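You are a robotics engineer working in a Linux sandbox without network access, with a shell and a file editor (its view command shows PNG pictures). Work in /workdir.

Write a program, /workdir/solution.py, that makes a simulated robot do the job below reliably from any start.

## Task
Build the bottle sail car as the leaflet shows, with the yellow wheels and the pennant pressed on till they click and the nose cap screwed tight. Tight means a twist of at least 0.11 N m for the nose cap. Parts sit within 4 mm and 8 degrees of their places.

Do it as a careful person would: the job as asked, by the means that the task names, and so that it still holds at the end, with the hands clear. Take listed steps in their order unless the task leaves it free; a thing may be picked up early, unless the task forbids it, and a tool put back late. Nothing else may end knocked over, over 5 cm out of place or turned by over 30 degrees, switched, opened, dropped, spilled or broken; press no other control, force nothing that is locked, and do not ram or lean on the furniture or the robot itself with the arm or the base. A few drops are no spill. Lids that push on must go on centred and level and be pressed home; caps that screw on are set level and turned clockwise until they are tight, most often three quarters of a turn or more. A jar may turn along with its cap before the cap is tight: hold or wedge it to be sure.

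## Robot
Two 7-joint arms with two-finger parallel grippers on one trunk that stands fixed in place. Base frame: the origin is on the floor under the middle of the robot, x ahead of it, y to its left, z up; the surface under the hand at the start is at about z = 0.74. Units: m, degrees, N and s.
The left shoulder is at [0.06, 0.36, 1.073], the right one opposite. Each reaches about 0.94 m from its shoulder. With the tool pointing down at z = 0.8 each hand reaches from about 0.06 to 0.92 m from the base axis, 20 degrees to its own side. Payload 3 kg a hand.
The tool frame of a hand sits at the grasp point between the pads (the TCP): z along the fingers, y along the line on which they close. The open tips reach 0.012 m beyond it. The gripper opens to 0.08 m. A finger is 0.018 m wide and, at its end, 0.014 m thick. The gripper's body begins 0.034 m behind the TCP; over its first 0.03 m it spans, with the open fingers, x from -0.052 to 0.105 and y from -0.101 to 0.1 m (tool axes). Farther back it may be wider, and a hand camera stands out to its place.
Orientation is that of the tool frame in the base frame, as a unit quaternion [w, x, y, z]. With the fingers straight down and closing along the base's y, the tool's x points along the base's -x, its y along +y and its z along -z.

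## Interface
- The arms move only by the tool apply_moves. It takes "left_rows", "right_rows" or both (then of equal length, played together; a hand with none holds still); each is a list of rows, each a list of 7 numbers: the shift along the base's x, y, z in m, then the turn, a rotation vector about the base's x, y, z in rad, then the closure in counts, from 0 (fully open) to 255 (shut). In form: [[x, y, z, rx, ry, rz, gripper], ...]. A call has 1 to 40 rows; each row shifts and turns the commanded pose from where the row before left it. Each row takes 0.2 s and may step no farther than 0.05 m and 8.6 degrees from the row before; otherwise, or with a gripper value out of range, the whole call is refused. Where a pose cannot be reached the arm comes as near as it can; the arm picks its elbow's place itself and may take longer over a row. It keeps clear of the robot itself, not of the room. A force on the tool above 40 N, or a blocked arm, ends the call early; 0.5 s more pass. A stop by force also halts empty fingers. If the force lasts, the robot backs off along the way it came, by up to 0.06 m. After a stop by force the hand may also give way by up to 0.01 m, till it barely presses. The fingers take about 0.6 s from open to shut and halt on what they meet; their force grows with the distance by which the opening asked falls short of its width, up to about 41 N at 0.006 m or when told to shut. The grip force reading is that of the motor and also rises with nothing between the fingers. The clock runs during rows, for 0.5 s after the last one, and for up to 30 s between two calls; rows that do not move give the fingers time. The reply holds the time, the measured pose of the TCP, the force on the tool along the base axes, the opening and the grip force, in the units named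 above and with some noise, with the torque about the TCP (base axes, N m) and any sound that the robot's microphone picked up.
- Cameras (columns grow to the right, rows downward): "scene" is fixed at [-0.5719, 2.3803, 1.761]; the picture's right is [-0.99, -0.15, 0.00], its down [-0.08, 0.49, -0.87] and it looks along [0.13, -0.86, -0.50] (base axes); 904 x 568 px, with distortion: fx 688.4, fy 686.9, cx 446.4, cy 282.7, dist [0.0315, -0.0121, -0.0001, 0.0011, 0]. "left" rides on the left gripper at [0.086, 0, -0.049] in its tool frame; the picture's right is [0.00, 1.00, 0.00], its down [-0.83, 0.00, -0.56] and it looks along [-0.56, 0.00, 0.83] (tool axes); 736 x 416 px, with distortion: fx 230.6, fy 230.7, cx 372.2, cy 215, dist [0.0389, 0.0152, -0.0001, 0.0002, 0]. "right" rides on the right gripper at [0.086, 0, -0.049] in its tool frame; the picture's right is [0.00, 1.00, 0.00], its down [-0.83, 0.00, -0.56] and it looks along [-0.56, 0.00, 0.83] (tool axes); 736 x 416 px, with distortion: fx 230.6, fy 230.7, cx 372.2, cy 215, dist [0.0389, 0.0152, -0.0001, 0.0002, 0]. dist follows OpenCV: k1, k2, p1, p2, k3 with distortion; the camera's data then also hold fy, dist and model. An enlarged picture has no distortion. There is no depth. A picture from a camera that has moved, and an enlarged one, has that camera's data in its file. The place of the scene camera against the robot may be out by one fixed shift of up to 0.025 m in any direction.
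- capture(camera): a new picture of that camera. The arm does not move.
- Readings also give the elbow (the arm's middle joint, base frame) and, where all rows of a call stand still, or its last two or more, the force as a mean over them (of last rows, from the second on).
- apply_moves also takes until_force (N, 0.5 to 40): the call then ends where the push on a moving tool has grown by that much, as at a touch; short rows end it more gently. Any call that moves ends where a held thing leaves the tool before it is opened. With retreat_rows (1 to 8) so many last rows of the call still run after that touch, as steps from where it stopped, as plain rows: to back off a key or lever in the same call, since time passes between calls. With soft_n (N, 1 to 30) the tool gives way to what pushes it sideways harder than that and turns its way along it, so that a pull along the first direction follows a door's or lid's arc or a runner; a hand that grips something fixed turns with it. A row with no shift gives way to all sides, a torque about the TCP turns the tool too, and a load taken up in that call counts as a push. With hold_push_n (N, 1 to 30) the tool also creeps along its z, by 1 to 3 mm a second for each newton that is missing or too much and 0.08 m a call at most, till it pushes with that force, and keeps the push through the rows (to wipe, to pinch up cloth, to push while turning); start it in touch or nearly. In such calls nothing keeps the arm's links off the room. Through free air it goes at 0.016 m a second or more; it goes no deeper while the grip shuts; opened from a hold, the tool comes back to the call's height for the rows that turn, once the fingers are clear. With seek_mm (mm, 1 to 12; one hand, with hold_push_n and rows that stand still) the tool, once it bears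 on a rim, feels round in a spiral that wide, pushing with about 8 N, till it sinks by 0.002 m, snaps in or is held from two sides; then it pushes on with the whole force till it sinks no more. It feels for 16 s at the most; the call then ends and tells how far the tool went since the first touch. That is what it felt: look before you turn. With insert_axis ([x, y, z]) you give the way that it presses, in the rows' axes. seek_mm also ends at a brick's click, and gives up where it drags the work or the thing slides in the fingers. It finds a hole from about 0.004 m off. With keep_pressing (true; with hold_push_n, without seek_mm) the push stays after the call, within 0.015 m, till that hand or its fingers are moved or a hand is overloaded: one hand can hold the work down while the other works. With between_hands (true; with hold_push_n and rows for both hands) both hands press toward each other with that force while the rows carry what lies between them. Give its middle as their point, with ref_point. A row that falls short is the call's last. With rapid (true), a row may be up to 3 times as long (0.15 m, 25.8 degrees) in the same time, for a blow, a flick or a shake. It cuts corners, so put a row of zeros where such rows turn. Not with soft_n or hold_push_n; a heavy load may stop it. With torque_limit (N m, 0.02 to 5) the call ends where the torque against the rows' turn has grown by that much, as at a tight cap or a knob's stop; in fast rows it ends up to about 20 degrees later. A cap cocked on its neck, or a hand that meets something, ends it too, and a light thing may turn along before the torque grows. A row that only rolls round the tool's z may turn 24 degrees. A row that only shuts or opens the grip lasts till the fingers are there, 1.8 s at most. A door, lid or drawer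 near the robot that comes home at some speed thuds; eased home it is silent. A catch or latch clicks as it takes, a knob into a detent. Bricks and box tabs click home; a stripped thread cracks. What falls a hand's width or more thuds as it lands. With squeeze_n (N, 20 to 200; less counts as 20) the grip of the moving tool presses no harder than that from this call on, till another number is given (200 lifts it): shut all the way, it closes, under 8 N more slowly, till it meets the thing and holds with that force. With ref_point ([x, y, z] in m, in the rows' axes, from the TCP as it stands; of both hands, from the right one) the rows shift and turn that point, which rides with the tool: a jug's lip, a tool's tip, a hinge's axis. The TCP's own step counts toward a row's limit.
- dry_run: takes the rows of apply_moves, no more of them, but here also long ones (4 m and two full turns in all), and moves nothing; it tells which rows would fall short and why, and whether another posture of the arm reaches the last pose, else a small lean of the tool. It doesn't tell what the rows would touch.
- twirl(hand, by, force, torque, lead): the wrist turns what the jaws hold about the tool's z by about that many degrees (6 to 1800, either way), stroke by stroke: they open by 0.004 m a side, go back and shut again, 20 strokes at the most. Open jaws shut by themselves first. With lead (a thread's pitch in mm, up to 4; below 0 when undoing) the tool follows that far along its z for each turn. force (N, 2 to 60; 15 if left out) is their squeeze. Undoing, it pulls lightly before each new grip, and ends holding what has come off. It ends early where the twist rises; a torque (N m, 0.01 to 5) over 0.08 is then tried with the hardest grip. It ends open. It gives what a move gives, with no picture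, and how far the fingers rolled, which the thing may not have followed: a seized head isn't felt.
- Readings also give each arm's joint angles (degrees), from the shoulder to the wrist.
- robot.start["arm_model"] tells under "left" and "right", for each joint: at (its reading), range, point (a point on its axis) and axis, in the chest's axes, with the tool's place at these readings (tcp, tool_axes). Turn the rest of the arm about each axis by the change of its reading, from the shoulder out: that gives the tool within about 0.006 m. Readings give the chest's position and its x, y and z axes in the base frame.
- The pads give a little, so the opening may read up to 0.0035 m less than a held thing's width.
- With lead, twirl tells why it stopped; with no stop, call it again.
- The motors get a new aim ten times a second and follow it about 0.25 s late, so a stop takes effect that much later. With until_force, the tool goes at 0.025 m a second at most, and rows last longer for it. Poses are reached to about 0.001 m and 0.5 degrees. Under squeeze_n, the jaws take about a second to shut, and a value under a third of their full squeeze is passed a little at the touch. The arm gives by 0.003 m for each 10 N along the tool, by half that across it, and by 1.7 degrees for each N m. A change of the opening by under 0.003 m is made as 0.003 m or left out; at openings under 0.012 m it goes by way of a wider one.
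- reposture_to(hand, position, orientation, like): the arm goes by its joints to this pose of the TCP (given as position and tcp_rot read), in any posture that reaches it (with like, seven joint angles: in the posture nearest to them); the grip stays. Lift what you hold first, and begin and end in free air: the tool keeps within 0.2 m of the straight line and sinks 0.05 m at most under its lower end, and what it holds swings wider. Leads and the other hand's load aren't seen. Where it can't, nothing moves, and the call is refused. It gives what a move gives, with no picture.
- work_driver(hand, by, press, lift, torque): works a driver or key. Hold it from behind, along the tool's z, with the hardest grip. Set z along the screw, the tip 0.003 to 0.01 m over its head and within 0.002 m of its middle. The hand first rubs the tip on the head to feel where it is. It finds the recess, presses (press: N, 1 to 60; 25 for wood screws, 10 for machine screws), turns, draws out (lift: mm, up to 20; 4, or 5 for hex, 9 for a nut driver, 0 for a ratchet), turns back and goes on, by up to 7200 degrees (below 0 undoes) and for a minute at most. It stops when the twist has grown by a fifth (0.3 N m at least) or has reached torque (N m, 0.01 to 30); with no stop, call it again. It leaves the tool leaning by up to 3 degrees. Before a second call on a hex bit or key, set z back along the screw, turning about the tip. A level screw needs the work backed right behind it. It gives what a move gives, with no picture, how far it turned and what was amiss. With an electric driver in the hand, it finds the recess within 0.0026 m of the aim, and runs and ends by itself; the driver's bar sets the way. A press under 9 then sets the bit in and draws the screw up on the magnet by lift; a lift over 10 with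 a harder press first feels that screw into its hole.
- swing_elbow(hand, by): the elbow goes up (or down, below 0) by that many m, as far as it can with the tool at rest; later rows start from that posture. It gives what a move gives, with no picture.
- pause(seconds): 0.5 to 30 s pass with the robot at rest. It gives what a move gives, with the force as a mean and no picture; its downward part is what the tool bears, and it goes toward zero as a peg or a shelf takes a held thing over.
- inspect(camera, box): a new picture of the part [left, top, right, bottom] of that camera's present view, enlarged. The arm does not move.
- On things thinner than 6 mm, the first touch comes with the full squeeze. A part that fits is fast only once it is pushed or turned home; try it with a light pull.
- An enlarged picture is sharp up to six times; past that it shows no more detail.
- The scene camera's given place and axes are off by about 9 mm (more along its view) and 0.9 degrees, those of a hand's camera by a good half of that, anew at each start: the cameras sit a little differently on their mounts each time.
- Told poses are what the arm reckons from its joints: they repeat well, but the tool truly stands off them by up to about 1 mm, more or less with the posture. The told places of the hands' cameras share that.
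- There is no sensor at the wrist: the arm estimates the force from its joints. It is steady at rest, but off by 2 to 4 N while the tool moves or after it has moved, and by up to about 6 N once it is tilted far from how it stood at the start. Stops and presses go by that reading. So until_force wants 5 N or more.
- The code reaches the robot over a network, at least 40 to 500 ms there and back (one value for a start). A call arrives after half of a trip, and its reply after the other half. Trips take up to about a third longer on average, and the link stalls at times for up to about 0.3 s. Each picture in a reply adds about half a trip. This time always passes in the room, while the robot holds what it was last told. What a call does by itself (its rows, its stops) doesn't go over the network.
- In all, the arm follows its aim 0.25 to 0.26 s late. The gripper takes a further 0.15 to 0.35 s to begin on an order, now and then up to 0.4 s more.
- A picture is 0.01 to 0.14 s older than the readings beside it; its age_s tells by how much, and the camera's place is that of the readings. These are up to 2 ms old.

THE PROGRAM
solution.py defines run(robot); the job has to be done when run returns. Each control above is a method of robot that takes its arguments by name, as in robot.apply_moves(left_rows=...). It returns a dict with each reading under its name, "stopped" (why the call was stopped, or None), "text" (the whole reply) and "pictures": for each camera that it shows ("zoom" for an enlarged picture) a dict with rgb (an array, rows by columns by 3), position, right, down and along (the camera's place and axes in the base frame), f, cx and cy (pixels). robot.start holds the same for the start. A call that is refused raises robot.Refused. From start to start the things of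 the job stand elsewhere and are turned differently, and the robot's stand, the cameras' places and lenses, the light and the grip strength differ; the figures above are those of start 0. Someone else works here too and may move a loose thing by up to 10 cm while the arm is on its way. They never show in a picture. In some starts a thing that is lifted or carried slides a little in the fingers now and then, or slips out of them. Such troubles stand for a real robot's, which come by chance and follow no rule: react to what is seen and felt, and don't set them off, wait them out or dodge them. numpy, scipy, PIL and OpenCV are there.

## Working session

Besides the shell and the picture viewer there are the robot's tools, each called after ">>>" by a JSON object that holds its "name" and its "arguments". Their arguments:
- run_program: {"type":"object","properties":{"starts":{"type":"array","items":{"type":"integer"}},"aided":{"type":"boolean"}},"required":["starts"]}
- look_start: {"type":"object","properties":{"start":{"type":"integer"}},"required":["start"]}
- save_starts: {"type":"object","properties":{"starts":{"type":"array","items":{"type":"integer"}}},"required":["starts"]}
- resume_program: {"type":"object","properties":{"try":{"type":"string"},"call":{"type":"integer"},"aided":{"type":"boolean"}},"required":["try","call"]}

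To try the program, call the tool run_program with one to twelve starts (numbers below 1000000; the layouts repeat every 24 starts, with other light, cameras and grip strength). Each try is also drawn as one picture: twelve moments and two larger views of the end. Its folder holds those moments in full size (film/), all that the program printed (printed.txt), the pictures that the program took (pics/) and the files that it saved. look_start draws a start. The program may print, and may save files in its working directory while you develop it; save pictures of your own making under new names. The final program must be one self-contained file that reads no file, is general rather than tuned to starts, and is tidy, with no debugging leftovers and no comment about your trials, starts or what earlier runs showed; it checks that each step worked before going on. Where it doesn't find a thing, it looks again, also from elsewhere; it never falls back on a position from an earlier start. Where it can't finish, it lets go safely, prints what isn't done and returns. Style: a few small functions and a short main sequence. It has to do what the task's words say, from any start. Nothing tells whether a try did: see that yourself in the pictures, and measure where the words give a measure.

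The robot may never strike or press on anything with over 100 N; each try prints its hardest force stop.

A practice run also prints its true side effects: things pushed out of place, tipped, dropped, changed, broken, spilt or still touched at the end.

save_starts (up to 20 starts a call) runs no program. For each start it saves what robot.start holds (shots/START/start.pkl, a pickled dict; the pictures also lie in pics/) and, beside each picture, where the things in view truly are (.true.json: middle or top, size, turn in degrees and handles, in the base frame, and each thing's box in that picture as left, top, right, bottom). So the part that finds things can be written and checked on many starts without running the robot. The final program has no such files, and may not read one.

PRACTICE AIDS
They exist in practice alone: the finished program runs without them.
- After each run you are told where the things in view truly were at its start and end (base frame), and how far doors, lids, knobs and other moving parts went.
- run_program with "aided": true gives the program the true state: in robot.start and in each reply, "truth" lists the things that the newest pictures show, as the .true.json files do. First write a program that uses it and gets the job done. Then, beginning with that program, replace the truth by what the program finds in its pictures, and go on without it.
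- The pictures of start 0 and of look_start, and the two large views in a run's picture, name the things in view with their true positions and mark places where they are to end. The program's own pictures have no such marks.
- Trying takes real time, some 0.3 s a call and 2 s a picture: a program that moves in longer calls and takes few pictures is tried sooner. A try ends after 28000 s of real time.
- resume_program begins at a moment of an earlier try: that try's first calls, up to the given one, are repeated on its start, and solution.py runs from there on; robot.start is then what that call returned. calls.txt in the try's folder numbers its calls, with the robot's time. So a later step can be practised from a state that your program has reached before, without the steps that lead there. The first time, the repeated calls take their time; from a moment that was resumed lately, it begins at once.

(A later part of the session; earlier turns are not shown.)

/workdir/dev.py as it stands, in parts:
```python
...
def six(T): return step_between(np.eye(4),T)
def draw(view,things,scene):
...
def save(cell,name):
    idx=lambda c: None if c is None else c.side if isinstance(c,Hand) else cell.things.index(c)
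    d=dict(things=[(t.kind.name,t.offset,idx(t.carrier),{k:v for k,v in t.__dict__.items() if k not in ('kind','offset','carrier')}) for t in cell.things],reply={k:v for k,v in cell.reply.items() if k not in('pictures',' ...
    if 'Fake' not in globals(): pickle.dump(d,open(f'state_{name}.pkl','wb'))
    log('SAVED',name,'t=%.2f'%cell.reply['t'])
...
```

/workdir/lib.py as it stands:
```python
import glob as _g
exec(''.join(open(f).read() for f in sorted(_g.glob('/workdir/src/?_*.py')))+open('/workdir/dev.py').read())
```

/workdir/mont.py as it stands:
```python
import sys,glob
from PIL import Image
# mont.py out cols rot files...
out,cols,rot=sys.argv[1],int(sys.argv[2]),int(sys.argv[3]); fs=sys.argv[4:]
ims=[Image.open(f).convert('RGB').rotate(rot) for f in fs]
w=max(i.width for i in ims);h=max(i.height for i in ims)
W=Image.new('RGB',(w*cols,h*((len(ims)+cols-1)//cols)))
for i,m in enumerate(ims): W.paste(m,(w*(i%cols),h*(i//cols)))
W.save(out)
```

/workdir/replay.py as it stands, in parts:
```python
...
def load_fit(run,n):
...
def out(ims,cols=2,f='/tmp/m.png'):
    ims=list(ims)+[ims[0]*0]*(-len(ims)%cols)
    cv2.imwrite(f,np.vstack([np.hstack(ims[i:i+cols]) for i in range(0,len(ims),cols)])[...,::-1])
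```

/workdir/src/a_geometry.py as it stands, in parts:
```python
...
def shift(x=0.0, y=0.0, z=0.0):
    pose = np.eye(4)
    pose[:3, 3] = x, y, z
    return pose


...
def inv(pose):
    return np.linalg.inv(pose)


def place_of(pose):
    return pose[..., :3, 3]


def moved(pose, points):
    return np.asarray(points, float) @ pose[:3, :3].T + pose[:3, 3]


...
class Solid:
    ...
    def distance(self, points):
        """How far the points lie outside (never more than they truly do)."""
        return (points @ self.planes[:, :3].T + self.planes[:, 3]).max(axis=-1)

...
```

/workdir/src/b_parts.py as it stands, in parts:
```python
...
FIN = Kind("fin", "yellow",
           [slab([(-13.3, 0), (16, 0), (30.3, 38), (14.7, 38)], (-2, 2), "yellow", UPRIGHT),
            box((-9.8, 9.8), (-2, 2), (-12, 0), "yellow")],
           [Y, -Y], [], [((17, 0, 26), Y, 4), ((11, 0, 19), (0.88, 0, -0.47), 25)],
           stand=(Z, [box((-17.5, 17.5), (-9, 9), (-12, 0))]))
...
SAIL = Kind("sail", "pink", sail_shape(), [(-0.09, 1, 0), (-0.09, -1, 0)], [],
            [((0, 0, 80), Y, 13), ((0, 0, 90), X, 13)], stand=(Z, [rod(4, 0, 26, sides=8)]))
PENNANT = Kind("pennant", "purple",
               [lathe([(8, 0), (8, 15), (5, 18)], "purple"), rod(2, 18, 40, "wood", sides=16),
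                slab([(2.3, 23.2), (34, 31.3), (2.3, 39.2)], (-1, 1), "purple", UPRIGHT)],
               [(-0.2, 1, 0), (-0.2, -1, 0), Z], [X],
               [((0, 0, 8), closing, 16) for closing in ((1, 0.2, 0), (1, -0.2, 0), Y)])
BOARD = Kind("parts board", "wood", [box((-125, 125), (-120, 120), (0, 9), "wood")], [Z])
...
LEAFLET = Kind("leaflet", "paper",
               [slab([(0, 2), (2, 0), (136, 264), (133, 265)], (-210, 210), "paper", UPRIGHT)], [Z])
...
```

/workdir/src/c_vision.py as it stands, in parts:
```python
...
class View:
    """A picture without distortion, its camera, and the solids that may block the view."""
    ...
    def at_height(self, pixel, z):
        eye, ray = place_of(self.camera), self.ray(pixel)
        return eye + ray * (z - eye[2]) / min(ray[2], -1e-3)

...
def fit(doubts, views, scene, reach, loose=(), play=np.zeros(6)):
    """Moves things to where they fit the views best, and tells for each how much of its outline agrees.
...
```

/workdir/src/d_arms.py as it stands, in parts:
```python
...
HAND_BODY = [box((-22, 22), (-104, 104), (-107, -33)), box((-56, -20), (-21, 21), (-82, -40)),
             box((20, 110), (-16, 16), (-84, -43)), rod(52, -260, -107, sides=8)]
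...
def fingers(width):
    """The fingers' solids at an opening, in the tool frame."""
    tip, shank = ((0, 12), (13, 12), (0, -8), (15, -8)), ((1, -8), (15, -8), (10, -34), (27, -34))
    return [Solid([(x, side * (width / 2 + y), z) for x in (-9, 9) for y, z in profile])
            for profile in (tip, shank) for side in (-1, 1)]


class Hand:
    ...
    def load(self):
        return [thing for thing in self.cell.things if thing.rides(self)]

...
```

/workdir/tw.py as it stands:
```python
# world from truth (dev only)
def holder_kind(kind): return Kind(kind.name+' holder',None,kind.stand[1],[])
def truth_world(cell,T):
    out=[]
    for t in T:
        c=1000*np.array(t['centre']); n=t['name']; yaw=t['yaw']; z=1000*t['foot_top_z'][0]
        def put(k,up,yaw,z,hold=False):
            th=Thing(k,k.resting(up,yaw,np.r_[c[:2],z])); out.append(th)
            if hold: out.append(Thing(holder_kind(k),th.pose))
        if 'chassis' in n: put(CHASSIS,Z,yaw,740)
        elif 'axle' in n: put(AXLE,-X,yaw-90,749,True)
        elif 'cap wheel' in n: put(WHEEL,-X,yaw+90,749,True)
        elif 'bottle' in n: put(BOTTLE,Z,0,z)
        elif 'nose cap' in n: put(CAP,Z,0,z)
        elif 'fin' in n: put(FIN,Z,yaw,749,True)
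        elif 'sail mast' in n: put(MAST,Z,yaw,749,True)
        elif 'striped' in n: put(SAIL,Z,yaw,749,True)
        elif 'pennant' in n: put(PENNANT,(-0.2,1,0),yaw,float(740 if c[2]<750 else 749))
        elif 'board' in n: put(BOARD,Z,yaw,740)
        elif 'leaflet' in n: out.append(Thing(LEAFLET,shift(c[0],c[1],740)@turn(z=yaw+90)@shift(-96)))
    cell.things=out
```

```bash
cd /workdir && cat runs/014_start1/log.txt | cut -c1-330
```

```text
  97.4 plan_work_place  [   ] 180
  97.4   -> [pose[640.   0. 761.] h165  [bottle cap pennant]] (6.3s)
  97.4 fetch  bottle 
  97.4 grasp plan(left c=0.12 w=26 at [547. 100. 863.] z[ 0. -0. -1.] x[-0.9  0.5 -0. ] -> [635. 555. 863.] z[ 0. -0. -1.] x[-1.   0.3 -0. ]) bottle
 111.0   fit#1 (0.1s) bottle 0.74 d=[-0.8 -0.6  0.8 -0.2 -0.2  0.3]
 114.7      l 4 {'until_force': 8} [546.1  99.9 864.8] w44.1 F [0.  0.7 0.6] M [-0.02, -0.1, 0.03]  
 116.9      l 1 {'squeeze_n': 200} [546.1 100.  865. ] w24.6 F [0.  0.9 0.5] M [-0.02, -0.14, 0.04]  
 118.7   fit#2 (0.1s) bottle 0.48 d=[-0.1 -1.5 -2.1 -0.1  0.7 -0.4]
 118.7 put plan(left c=0.12 w=26 at [547. 100. 863.] z[ 0. -0. -1.] x[-0.9  0.5 -0. ] -> [635. 555. 863.] z[ 0. -0. -1.] x[-1.   0.3 -0. ]) bottle
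 125.0   fit#3 (0.1s) bottle 0.47 d=[-1.   0.2  1.3  0.  -0.2  0.5]
 128.8      l 3 {'until_force': 7} [634.6 556.  865.2] w24.6 F [-0.2 -1.3  1. ] M [0.1, 0.02, 0.13]  
 128.8 let_go left
 131.7   fit#4 (0.1s) bottle 0.70 d=[ 0.4  1.1  0.2 -0.4  0.1  0.9]
 131.7 fetch  cap 
 131.7 grasp plan(left c=0.34 w=32 at [555.  21. 757.] z[-0. -0. -1.] x[ 0.9  0.5 -0. ] -> [545. 270. 757.] z[-0. -0. -1.] x[ 1.   0.3 -0. ]) cap
 146.2   fit#5 (0.1s) cap 1.00 d=[ 0.9 -0.4  0.7 -0.4  0.1  3.7]
 149.7      l 4 {'until_force': 8} [556.1  21.3 758.1] w50.3 F [0.7 0.  1.3] M [0.0, 0.12, 0.09]  
 151.7      l 1 {'squeeze_n': 200} [556.   21.4 757.7] w31.2 F [0.4 0.5 1.2] M [-0.07, 0.11, 0.07]  
 153.6   fit#6 (0.1s) cap 0.94 d=[ 0.2 -0.5 -0.6  0.6 -0.2  0.7]
 153.6 put plan(left c=0.34 w=32 at [555.  21. 757.] z[-0. -0. -1.] x[ 0.9  0.5 -0. ] -> [545. 270. 757.] z[-0. -0. -1.] x[ 1.   0.3 -0. ]) cap
 157.8   fit#7 (0.1s) cap 0.94 d=[ 0.3 -0.   0.5 -0.2 -0.   0.1]
 161.3      l 3 {'until_force': 7} [545.6 271.8 757.7] w31.2 F [-0.4 -0.8  0.9] M [0.28, -0.05, 0.1]  
 161.3 let_go left
 164.4   fit#8 (0.1s) cap 1.00 d=[ 0.5 -1.1 -0.   0.1 -0.3  1.2]
 164.4 fetch  pennant 
 175.2 grasp plan(right c=0.36 w=16 at [ 528. -110.  757.] z[ 0. -0. -1.] x[ 0.2 -1.   0. ] -> [ 620. -262.  766.] z[-0.  0. -1.] x[-0.9  0.3  0. ]) pennant
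 182.2   fit#9 (0.1s) pennant 0.98 d=[  4.6   3.   -2.1  -0.1   0.3 -10.9]
 182.2 grasp plan(right c=0.40 w=16 at [ 531. -107.  755.] z[-0. -0. -1.] x[ 0.1 -1.   0. ] -> [ 620. -262.  766.] z[-0.  0. -1.] x[-0.9  0.3  0. ]) pennant
 188.5   fit#10 (0.1s) pennant 0.98 d=[-0.1 -0.1  0.  -0.1  0.4  0.2]
 192.2      r 4 {'until_force': 8} [ 531.1 -107.2  754.7] w33.5 F [ 0.1 -0.2 -0.6] M [0.09, 0.09, -0.06]  
 193.7      r 1 {'squeeze_n': 200} [ 531.  -107.2  754.5] w14.8 F [-0.4  0.  -0.7] M [0.09, 0.03, -0.07]  
 195.7   fit#11 (0.1s) pennant 0.94 d=[ 1.5  0.1  1.   0.9 -8.4  0.1]
 195.7 put plan(right c=0.40 w=16 at [ 531. -107.  755.] z[-0. -0. -1.] x[ 0.1 -1.   0. ] -> [ 620. -262.  766.] z[-0.  0. -1.] x[-0.9  0.3  0. ]) pennant
 201.8   fit#12 (0.1s) pennant 0.85 d=[ 1.4  0.5  0.6  0.  -0.5 -0.1]
 205.5      r 3 {'until_force': 7} [ 618.9 -262.1  764.3] w14.8 F [-2.3 -1.3  2.6] M [0.21, -0.15, -0.1]  
 205.5 let_go right
 208.6   fit#13 (0.1s) pennant 0.95 d=[-1.  -1.6 -1.7  0.9 -0.9 -0.1]
 208.6 fetch  chassis 
 208.6 plan_regrip  chassis  []
 208.6   -> plan(right c=1.54 w=22 at [668. -44. 773.] z[ 0. -0. -1.] x[-0.4 -0.9 -0. ] -> [622. -25. 773.] z[-0. -0. -1.] x[-0.9 -0.5  0. ]) (3.9s)
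 208.6 grasp plan(right c=1.54 w=22 at [668. -44. 773.] z[ 0. -0. -1.] x[-0.4 -0.9 -0. ] -> [622. -25. 773.] z[-0. -0. -1.] x[-0.9 -0.5  0. ]) chassis
 222.8   fit#14 (0.2s) chassis 0.98 d=[-0.3 -0.5  0.3  0.   0.1  0. ]
 226.5      r 4 {'until_force': 8} [667.8 -45.1 772.6] w40.2 F [-1.2 -1.6 -1.6] M [0.1, -0.1, 0.04]  
 228.0      r 1 {'squeeze_n': 200} [667.8 -45.1 772.8] w21.8 F [-0.9 -1.5 -1.6] M [0.1, -0.07, 0.03]  
 229.8   fit#15 (0.2s) chassis 0.97 d=[ 1.3 -0.1  0.   0.3 -0.3  0.1]
 229.8 put plan(right c=1.54 w=22 at [668. -44. 773.] z[ 0. -0. -1.] x[-0.4 -0.9 -0. ] -> [622. -25. 773.] z[-0. -0. -1.] x[-0.9 -0.5  0. ]) chassis
 234.0   fit#16 (0.1s) chassis 0.97 d=[-0.1  0.2  0.2  0.2  0.  -0. ]
 237.8      r 3 {'until_force': 7} [621.5 -24.5 773.4] w21.8 F [-1.1 -1.2 -0.5] M [0.23, -0.13, -0.02]  
 237.8 let_go right
 241.0   fit#17 (0.1s) chassis 1.00 d=[ 0.5  0.1 -0.5  0.1 -0.  -0.1]
 241.0 grasp plan(right c=1.18 w=64 at [687. -19. 776.] z[-0.3  0.6 -0.8] x[-0.4  0.7  0.6] -> [643. -29. 806.] z[ 0.2  0.6 -0.8] x[0.2 0.7 0.6]) chassis
 249.1   fit#18 (0.2s) chassis 0.98 d=[-0.2  1.1  0.3 -0.  -0.1 -0.1]
 252.9      r 4 {'until_force': 8} [686.9 -17.4 776.4] w80.0 F [-2.  -1.5 -0.8] M [0.14, -0.09, -0.22]  
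 254.9      r 1 {'squeeze_n': 200} [686.7 -18.4 776.2] w63.6 F [-2.4 -1.8 -1.9] M [0.26, -0.04, -0.29]  
 256.8   fit#19 (0.2s) chassis 0.99 d=[-0.6  0.4  0.   0.1  0.1  0. ]
 260.8 fetch  axle 
 260.8 grasp plan(left c=0.84 w=42 at [641. 287. 770.] z[ 0.5 -0.1 -0.9] x[ 0.9 -0.1  0.5] -> [713.  19. 776.] z[-0.1 -0.5 -0.9] x[-0.2 -0.8  0.5]) axle
 270.0   fit#20 (0.1s) axle 0.90 d=[ 1.  -1.4  0.1  0.1  0.4 -0.4]
 273.6      l 4 {'until_force': 8} [643.  286.2 769.4] w60.5 F [ 3.2 -1.8  1.3] M [0.17, 0.26, -0.02]  
 275.6      l 1 {'squeeze_n': 200} [642.9 286.  769.7] w41.0 F [ 2.9 -1.9  1.2] M [0.16, 0.23, -0.01]  
 277.5   fit#21 (0.1s) axle 0.82 d=[-0.2 -0.5  0.6  0.2 -0.9  0.1]
 290.9   fit#22 (0.3s) axle 0.96 d=[ 1.  -0.7 -0.3  0.7  1.   0.1] chassis 0.00 d=[-0.4 -1.5  0.3 -0.5  0.1 -0.3]
 293.9   fit#23 (0.3s) axle 0.96 d=[ 0.2 -0.9  0.3  0.   0.5 -0. ] chassis 0.99 d=[-0.8 -0.3  1.   0.3  0.   0.3]
 298.1      l 9 {'until_force': 6} [729.5  82.  775.3] w41.0 F [-1.7 -1.2 -1.2] M [0.21, -0.07, 0.19]  
 302.4      l 17 {'until_force': 7} [711.2  16.4 775.1] w41.0 F [ 2.   0.4 -0.4] M [0.16, 0.02, 0.28]  
 302.4   fit#24 (0.5s) axle 0.92 d=[-0.5  0.9 -0.3  0.2  0.9 -0. ] chassis 0.99 d=[-0.4  0.1 -0.6  0.   0.1  0.1]
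 302.4 let_go left 10
 307.1 fetch  axle 
 307.1 grasp plan(left c=0.98 w=42 at [652. 361. 770.] z[ 0.5 -0.1 -0.9] x[ 0.9 -0.1  0.5] -> [585.  49. 778.] z[-0.1 -0.5 -0.9] x[-0.2 -0.8  0.5]) axle
 321.0   fit#25 (0.1s) axle 0.89 d=[ 0.7 -1.1 -0.1  0.1  0.2 -0.3]
 324.6      l 4 {'until_force': 8} [652.7 359.1 769.9] w60.5 F [ 0.2 -1.8  1.7] M [0.46, -0.08, -0.04]  
 326.6      l 1 {'squeeze_n': 200} [652.8 359.4 769.8] w41.0 F [ 0.1 -2.1  2. ] M [0.48, -0.09, -0.03]  
 328.4   fit#26 (0.1s) axle 0.85 d=[-0.3 -1.8  0.3  0.5 -0.8  0.6]
 341.6   fit#27 (0.3s) axle 0.96 d=[ 1.5 -0.8  0.3  0.7  0.8  0. ] chassis 0.00 d=[ 1.2  3.  -1.6  1.4 -1.1 -1.1]
 344.4   fit#28 (0.3s) axle 0.99 d=[-0.4  0.4 -0.3  0.1 -0.2 -0.1] chassis 0.45 d=[-0.8 -0.3 -0.6 -2.   0.9  0.8]
 348.6      l 9 {'until_force': 6} [603.4 118.8 771.8] w41.0 F [-0.6 -0.1  0.1] M [0.21, -0.11, 0.18]  
 353.1      l 18 {'until_force': 7} [585.1  51.6 774.1] w41.0 F [-1.  -0.5 -0.4] M [0.21, -0.14, 0.09]  
 353.1   fit#29 (0.5s) axle 0.19 d=[ 0.2 -0.   0.4  0.1 -0.2 -0.1] chassis 0.23 d=[-0.1  0.1  1.1 -0.   1.   0.1]
```

View /workdir/runs/014_start1/film.png

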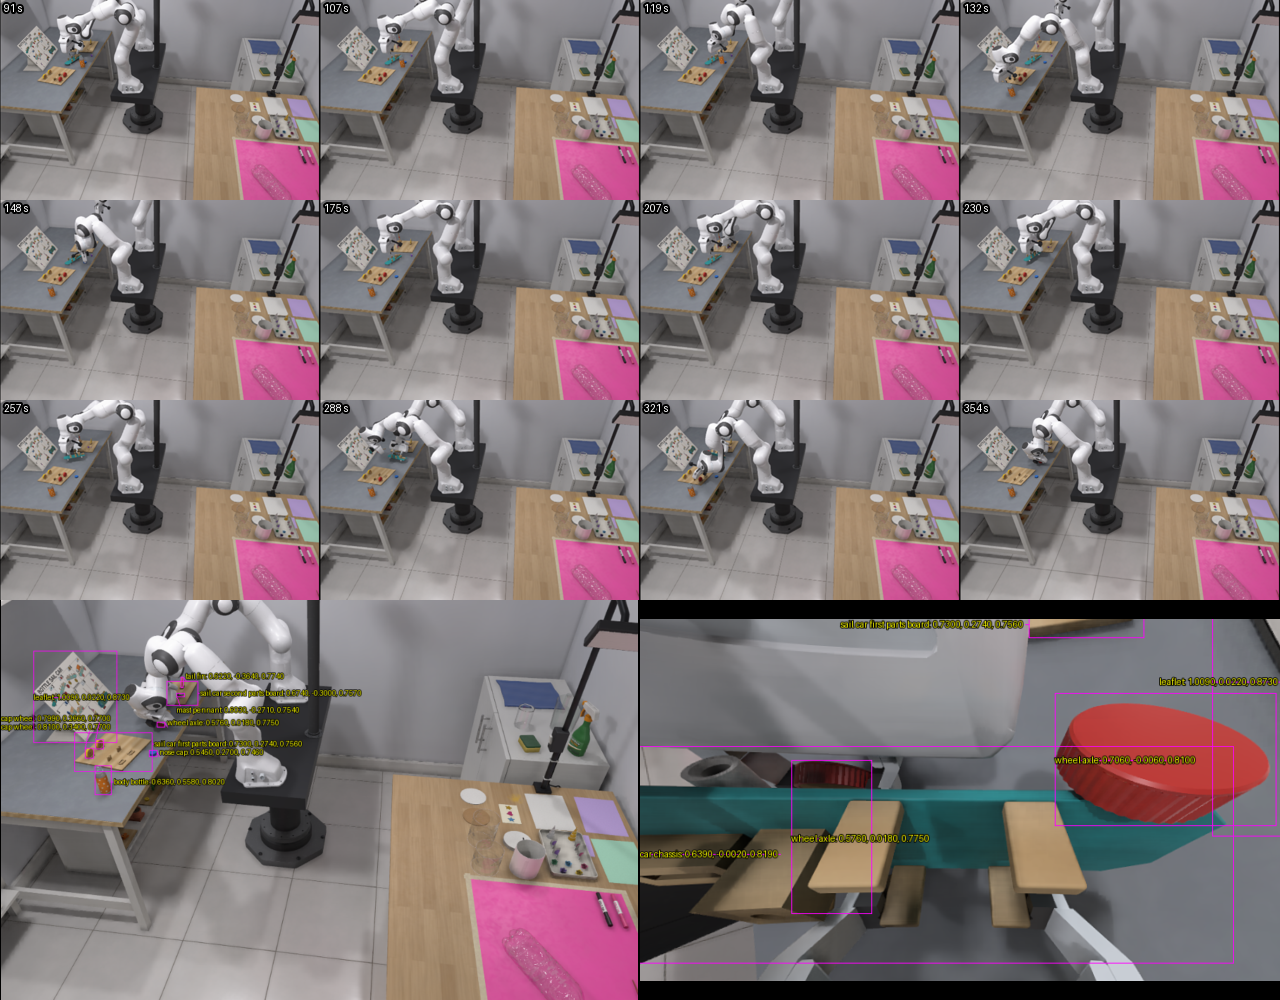

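```bash
cd /workdir && python mont.py /tmp/m.png 1 0 runs/014_start1/fit0{22,24,27,28}.jpg
```

```text
(no output)
```

View /tmp/m.png

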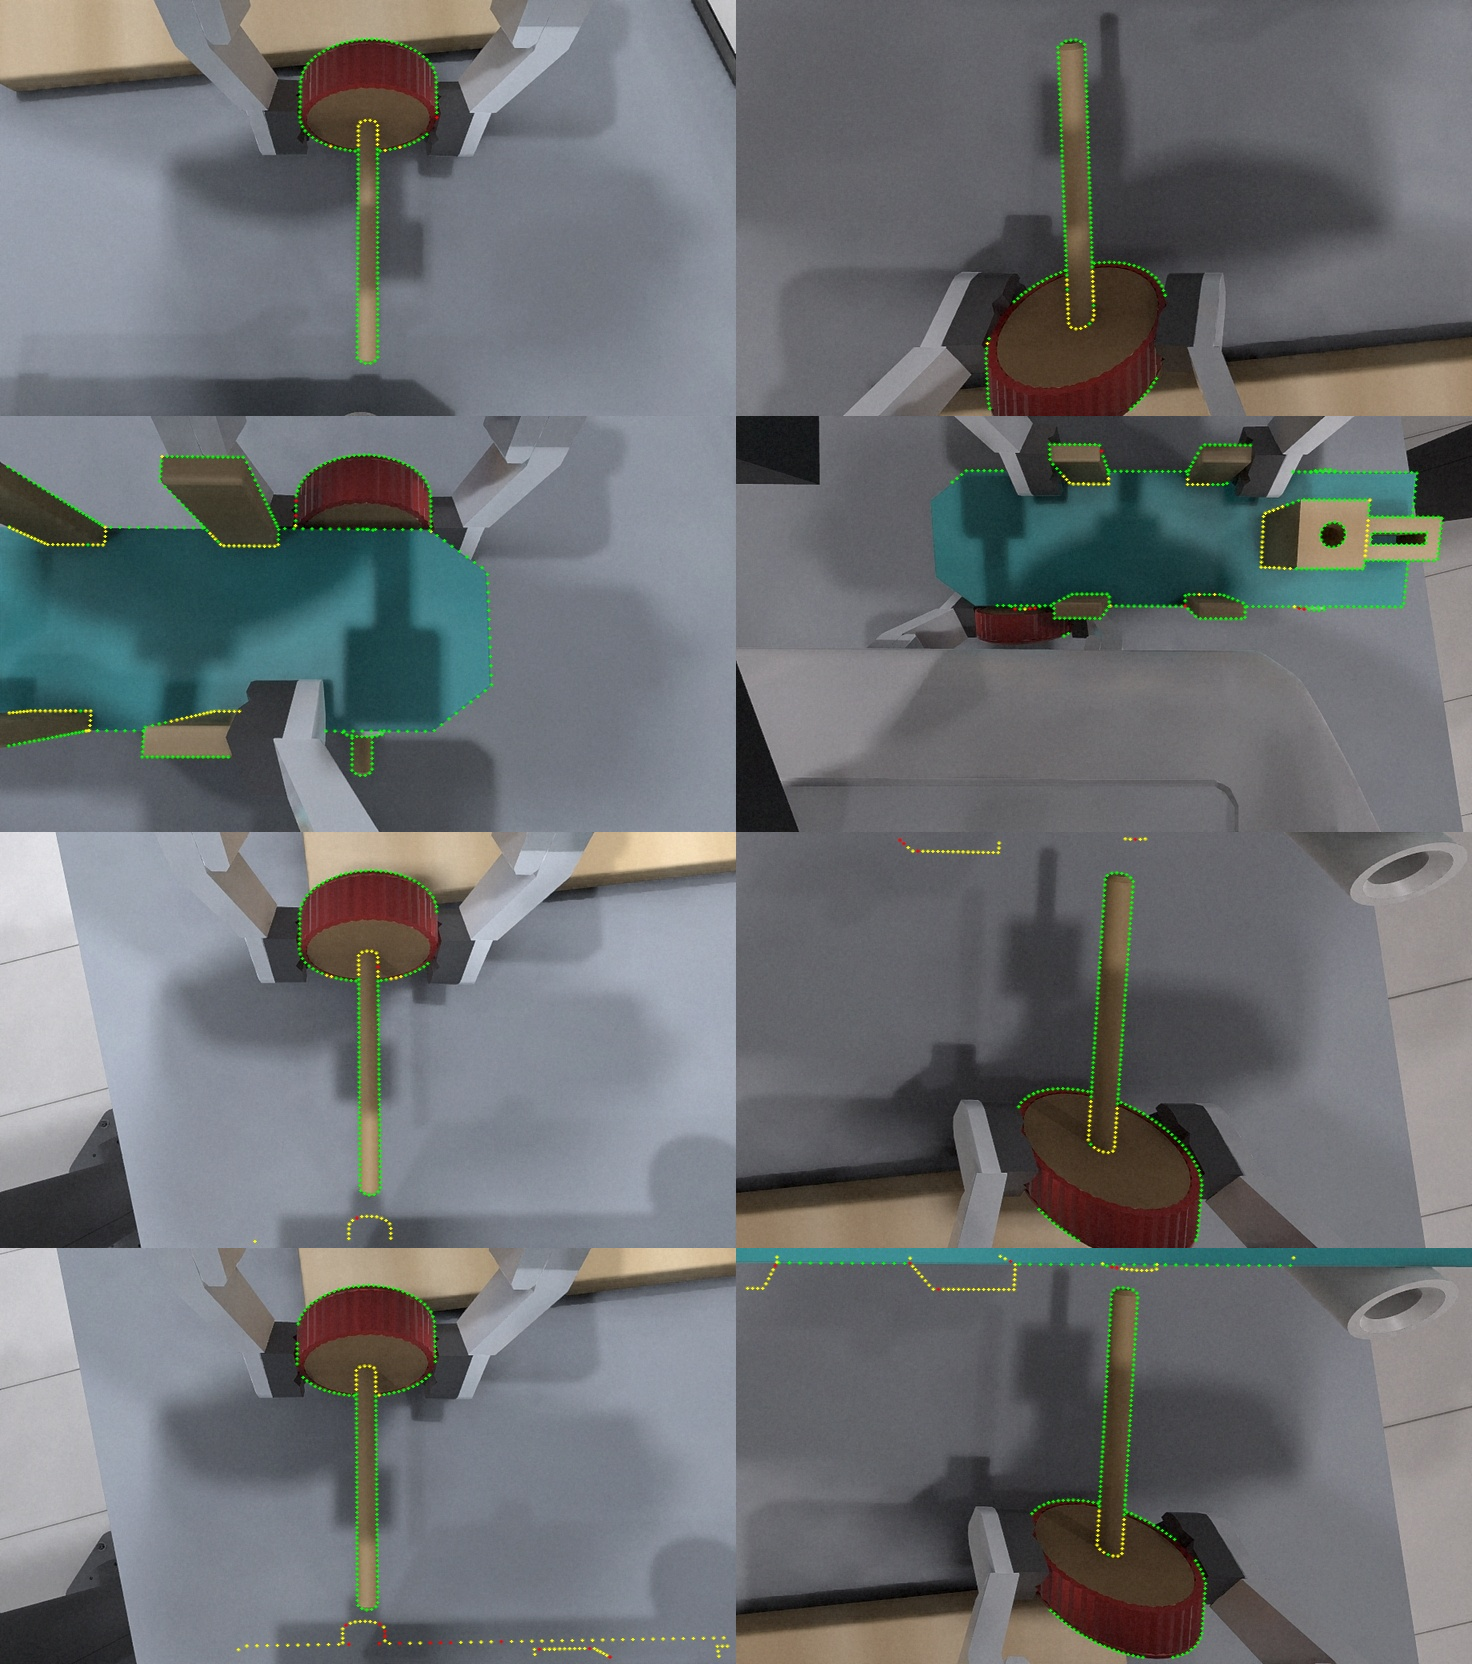

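```bash
cd /workdir && ls runs/014_start1/ runs/014_start1/film | head -80 | tr '\n' ' '; python mont.py /tmp/m.png 2 0 runs/014_start1/fit0{10,11,12,13}.jpg; grep -n "" runs/014_start1/calls.txt | sed -n 55,75p | cut -c1-200
```

```text
runs/014_start1/: calls.txt film film.png fit001.jpg fit001.pkl fit002.jpg fit002.pkl fit003.jpg fit003.pkl fit004.jpg fit004.pkl fit005.jpg fit005.pkl fit006.jpg fit006.pkl fit007.jpg fit007.pkl fit008.jpg fit008.pkl fit009.jpg fit009.pkl fit010.jpg fit010.pkl fit011.jpg fit011.pkl fit012.jpg fit012.pkl fit013.jpg fit013.pkl fit014.jpg fit014.pkl fit015.jpg fit015.pkl fit016.jpg fit016.pkl fit017.jpg fit017.pkl fit018.jpg fit018.pkl fit019.jpg fit019.pkl fit020.jpg fit020.pkl fit021.jpg fit021.pkl fit022.jpg fit022.pkl fit023.jpg fit023.pkl fit024.jpg fit024.pkl fit025.jpg fit025.pkl fit026.jpg fit026.pkl fit027.jpg fit027.pkl fit028.jpg fit028.pkl fit029.jpg fit029.pkl log.txt pics printed.txt solution.py  runs/014_start1/film: 00_91s.png 01_107s.png 02_119s.png 03_132s.png 04_148s.png 05_175s.png 06_207s.png 07_230s.png 08_257s.png 09_288s.png 10_321s.png 11_354s.png 55:55 164.4 s apply_moves
56:56 164.8 s inspect
57:57 175.2 s apply_moves
58:58 177.1 s apply_moves
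59:59 182.2 s apply_moves
60:60 182.6 s inspect
61:61 186.2 s apply_moves
62:62 188.5 s apply_moves
63:63 188.9 s inspect
64:64 190.6 s apply_moves
65:65 192.2 s apply_moves
66:66 193.7 s apply_moves
67:67 195.7 s apply_moves
68:68 196.1 s inspect
69:69 201.8 s apply_moves
70:70 202.3 s inspect
71:71 204.0 s apply_moves
72:72 205.5 s apply_moves
73:73 206.9 s apply_moves
74:74 208.6 s apply_moves
75:75 209.0 s inspect
```

View /tmp/m.png

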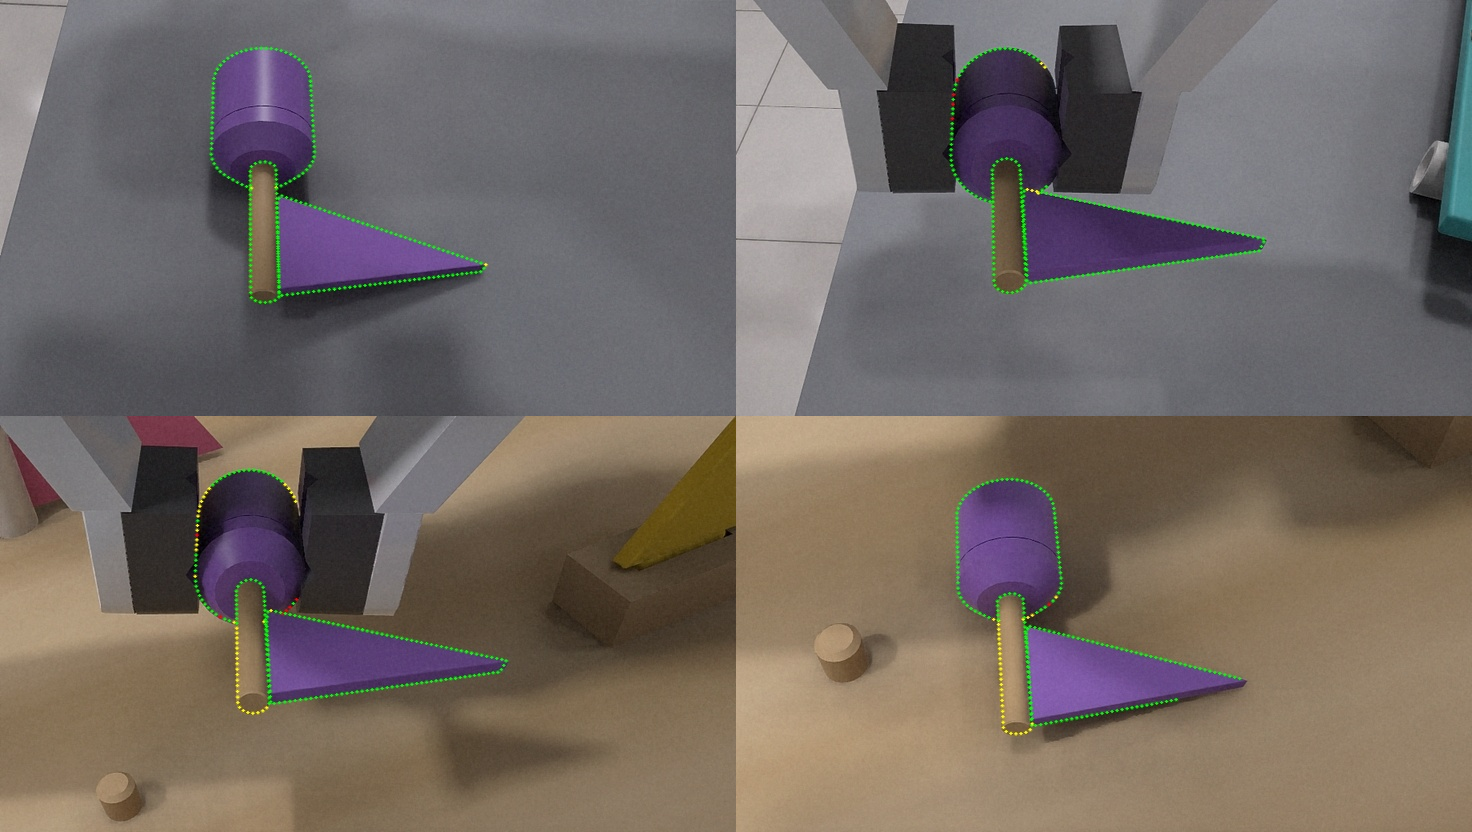

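```bash
cd /workdir && cat > t5.py <<'EOF'
from replay import *
T,D,V,A=load_fit('014_start1',12)
fit.quiet=True
ims=[draw(V[0],[t for t in T if t.kind in (FIN,SAIL,PENNANT,BOARD)],T)]
T,D,V,A=load_fit('014_start1',13)
ims+=[draw(V[0],[t for t in T if t.kind in (FIN,SAIL,PENNANT,BOARD)],T)]
S=pickle.load(open('runs/011_start1/survey.pkl','rb'))
for side,l,r,p in S[0]:
    v=View(p); ims.append(draw(v,[t for t in T if t.kind.colour and t.kind is not LEAFLET],T))
for t in T: print(t.kind.name,six(t.pose))
out(ims)
EOF
python t5.py
```

```text
yellow wheel [804.1 340.8 770.    6.3  89.8  -6.3]
yellow wheel holder [793.1 266.8 770.    6.3  89.8  -6.3]
sail [ 731.4 -223.3  749.     0.     0.   -87. ]
parts board [730. 274. 740.  -0.  -0. -98.]
cap [546.  269.5 740.6   0.2  -0.1  -8.6]
fin holder [ 622.6 -347.5  761.     0.     0.   -87. ]
fin [ 622.6 -347.5  761.     0.     0.   -87. ]
pennant [ 628.2 -264.5  757.1   69.2  -79.   -90.6]
axle [ 647.3  286.2  770.  -123.1    8.6  123.1]
mast [ 752. -371.  749.    0.    0.  -87.]
parts board [ 675. -295.  740.    0.    0.  -87.]
axle holder [ 647.3  286.2  770.  -123.1    8.6  123.1]
mast holder [ 752. -371.  749.    0.    0.  -87.]
yellow wheel [793.1 266.8 770.    6.3  89.8  -6.3]
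axle [ 658.3  360.2  770.  -123.1    8.6  123.1]
sail holder [ 731.4 -223.3  749.     0.     0.   -87. ]
chassis [ 686.     1.4  745.7    0.1   -0.2 -111.7]
yellow wheel holder [804.1 340.8 770.    6.3  89.8  -6.3]
axle holder [ 658.3  360.2  770.  -123.1    8.6  123.1]
leaflet [913.5  12.  740.    0.    0.    6. ]
bottle [635.1 556.7 740.4  -0.2   0.   16. ]
```

View /tmp/m.png

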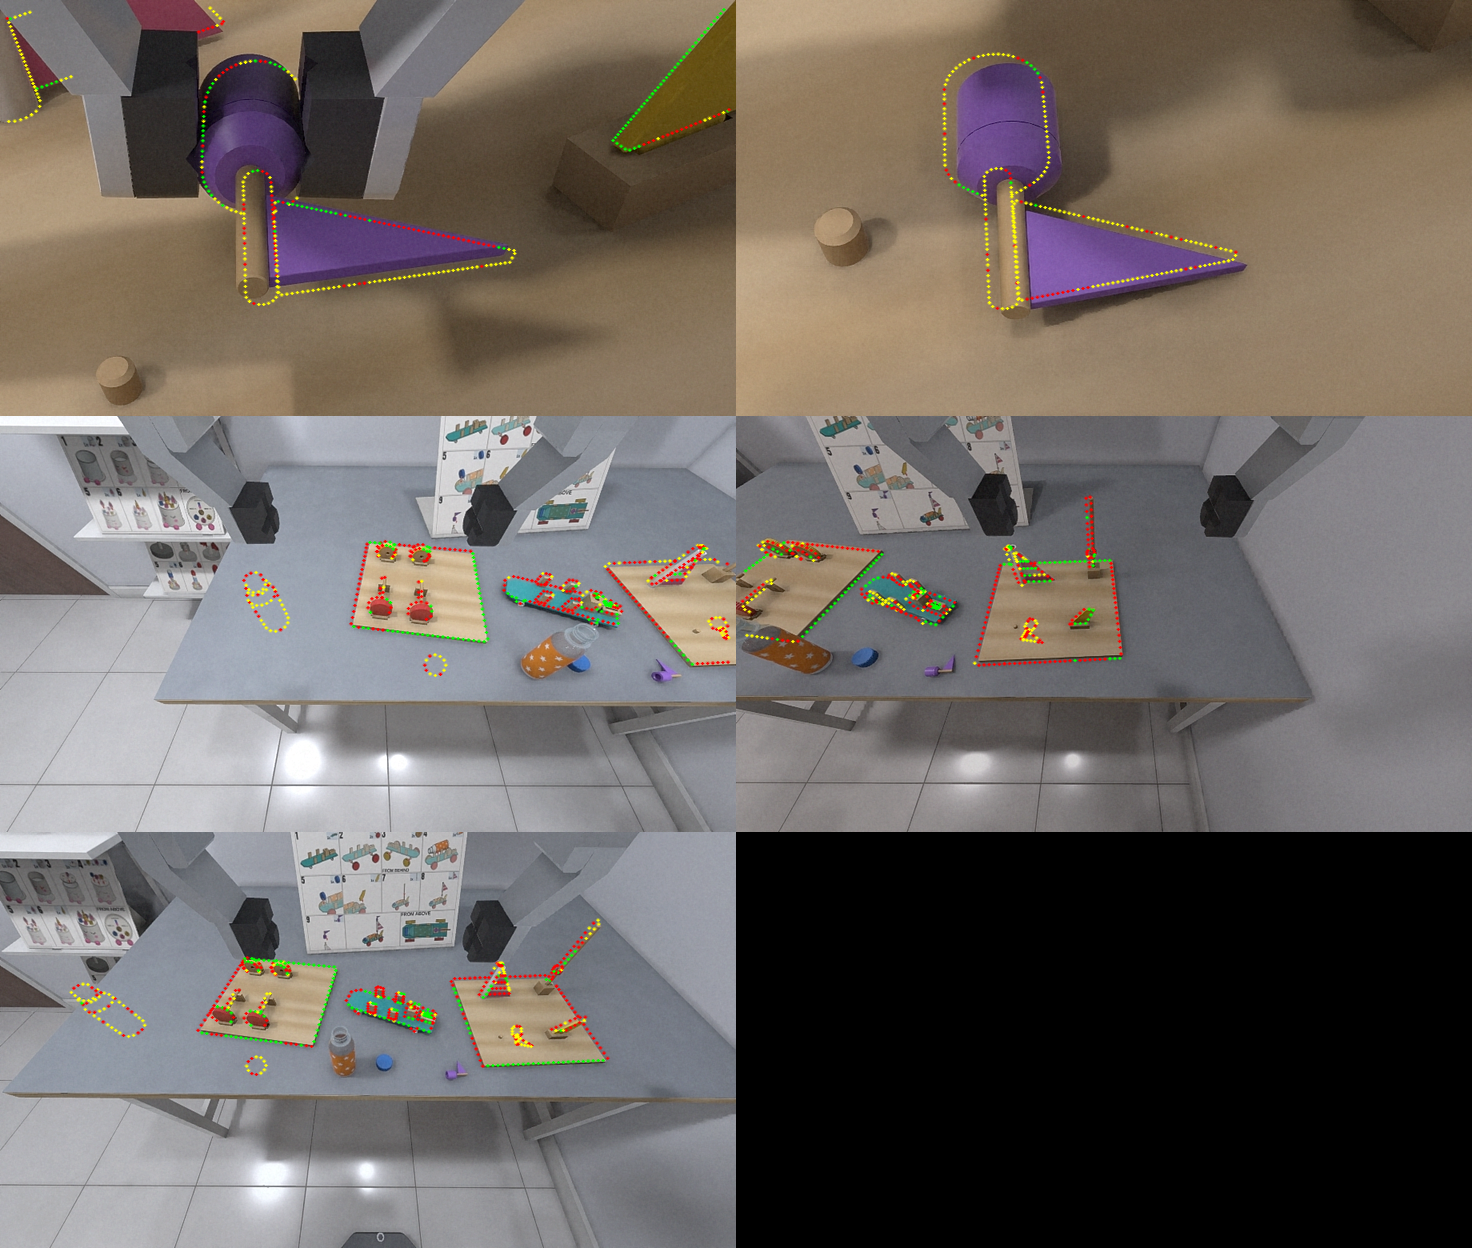

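```bash
cd /workdir && cat > t5.py <<'EOF'
from replay import *
for n,px,z in ((12,(735-118,415-375),757),(13,(735-(839-736),415-222),757)):
    T,D,V,A=load_fit('014_start1',n); print(V[0].at_height(px,z), place_of(V[0].camera))
EOF
python t5.py; python - <<'EOF'
from PIL import Image
import glob
fs=sorted(glob.glob('/workdir/runs/014_start1/film/*.png'))
print(Image.open(fs[0]).size)
ims=[Image.open(f).crop((100,20,400,300)).resize((600,560),Image.LANCZOS) for f in fs[5:11]]
W=Image.new('RGB',(1800,1120))
for i,m in enumerate(ims): W.paste(m,(600*(i%3),560*(i//3)))
W.save('/tmp/m.png')
EOF
```

```text
[ 613.1 -228.8  757. ] [ 535.4 -236.4  844.8]
[ 613.2 -233.9  757. ] [ 533.4 -237.5  854. ]
(640, 400)
```

View /tmp/m.png

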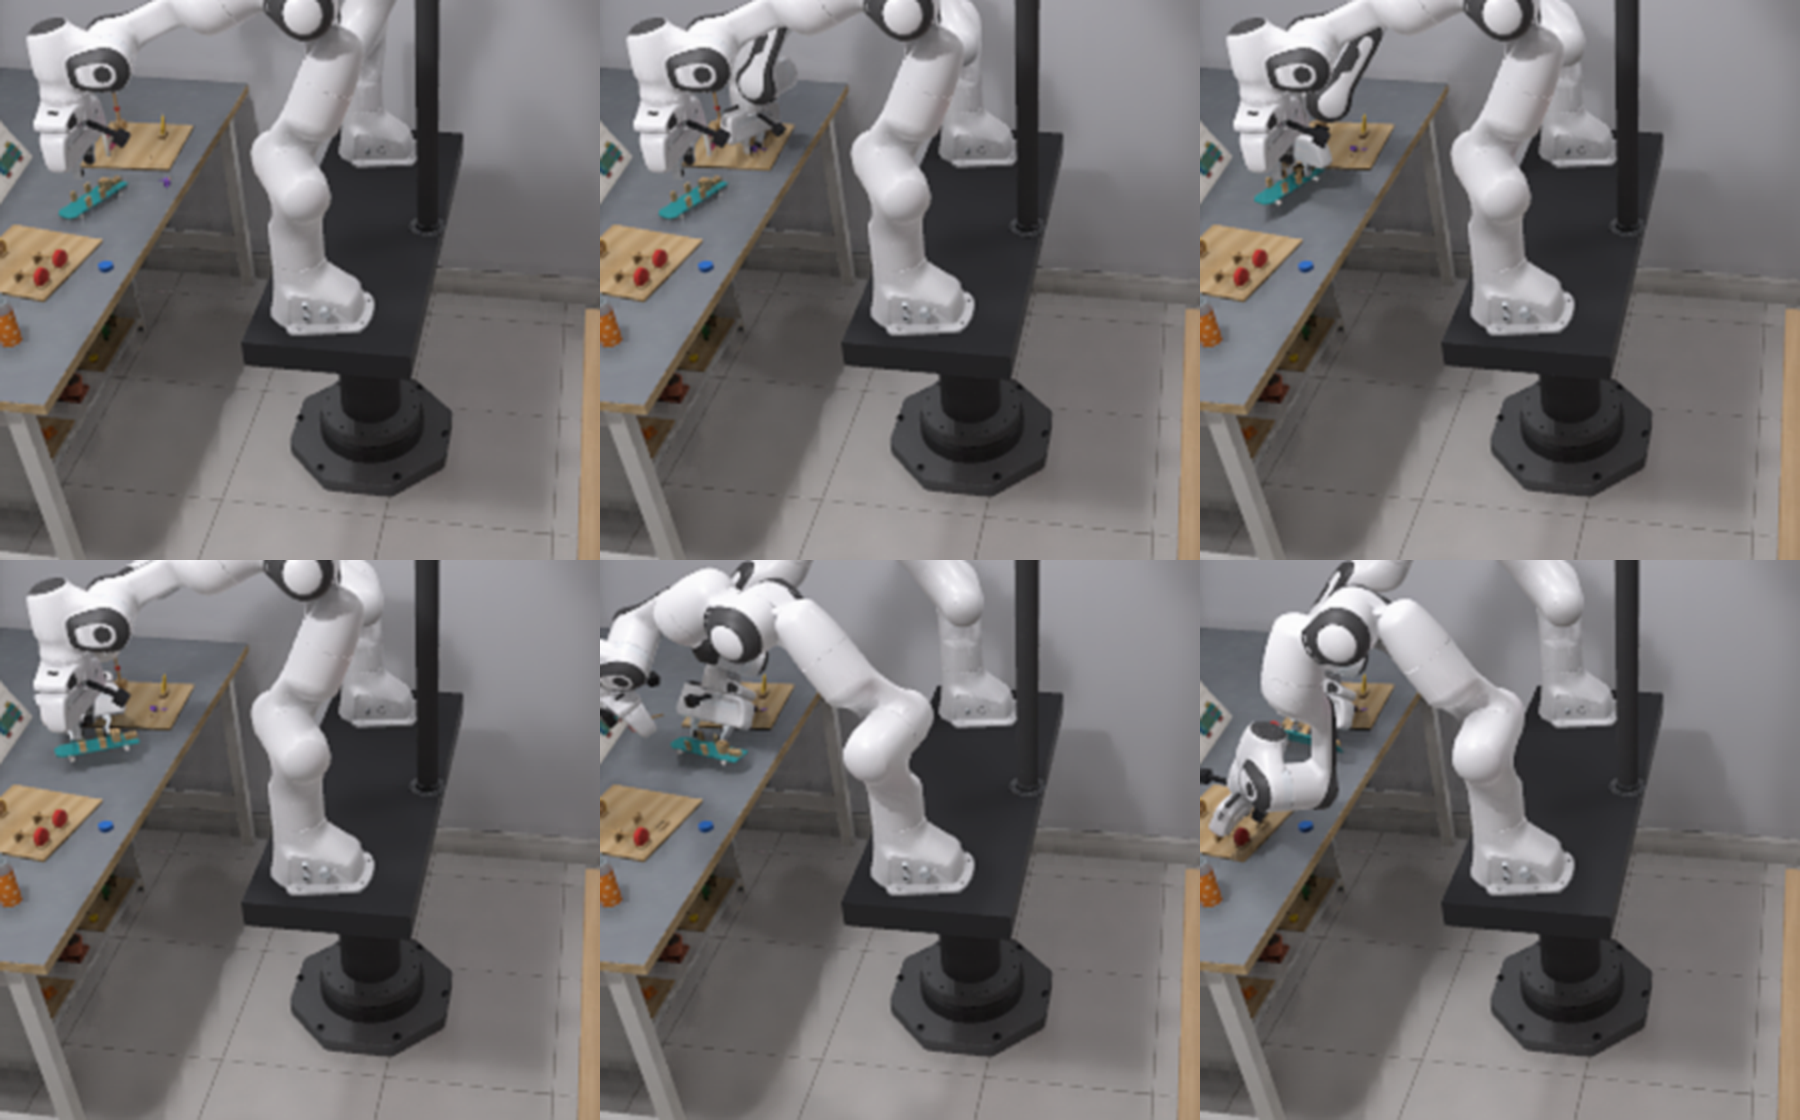

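```bash
cd /workdir && cat > t5.py <<'EOF'
from replay import *
T,D,V,A=load_fit('014_start1',12)
H=V[0].blockers[4][1]; print(six(H), H[:3,0])
H=shift(618.9,-262.1,764.3)@shift(*-place_of(H))@H
for t in T:
    if t.kind.name in('fin','fin holder','sail','mast'):
        p=moved(inv(H),t.skin)
        for i,s in enumerate(fingers(28)+HAND_BODY):
            d=s.distance(p)
            if d.min()<25: print(t.kind.name,i,d.min().round(1),p[d.argmin()])
        if t.kind is FIN: print(moved(inv(H),t.corners))
EOF
python t5.py; ls old pics
```

```text
[ 621.1 -261.3  795.    29.3  175.8   13. ] [-0.9  0.3  0. ]
fin holder 4 21.6 [-29.3 -98.6 -11.4]
fin 4 7.5 [-29.5 -77.8 -27.5]
[[ -28.   -66.3   -6.6]
 [ -24.3  -67.8   -6.8]
 [ -39.   -93.2  -10.6]
 [ -35.3  -94.6  -10.8]
 [ -44.2 -100.7  -50.2]
 [ -40.5 -102.2  -50.4]
 [ -38.4  -86.4  -48. ]
 [ -34.7  -87.9  -48.2]
 [ -25.7  -72.7    4.6]
 [ -25.6  -71.    -7.3]
 [ -29.4  -71.3    4.8]
 [ -29.4  -69.5   -7.1]
 [ -33.   -90.7    1.9]
 [ -33.   -89.   -10. ]
 [ -36.7  -89.2    2.1]
 [ -36.7  -87.5   -9.8]]
old:
calib.py
calib2.py
devlib.py
dims1.py
e1.py
e2.py
e3.py

pics:
```

```bash
cd /workdir; python mont.py /tmp/m.png 2 0 runs/014_start1/fit0{01,02,03,04,05,06,20,21}.jpg
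```

```text
(no output)
```

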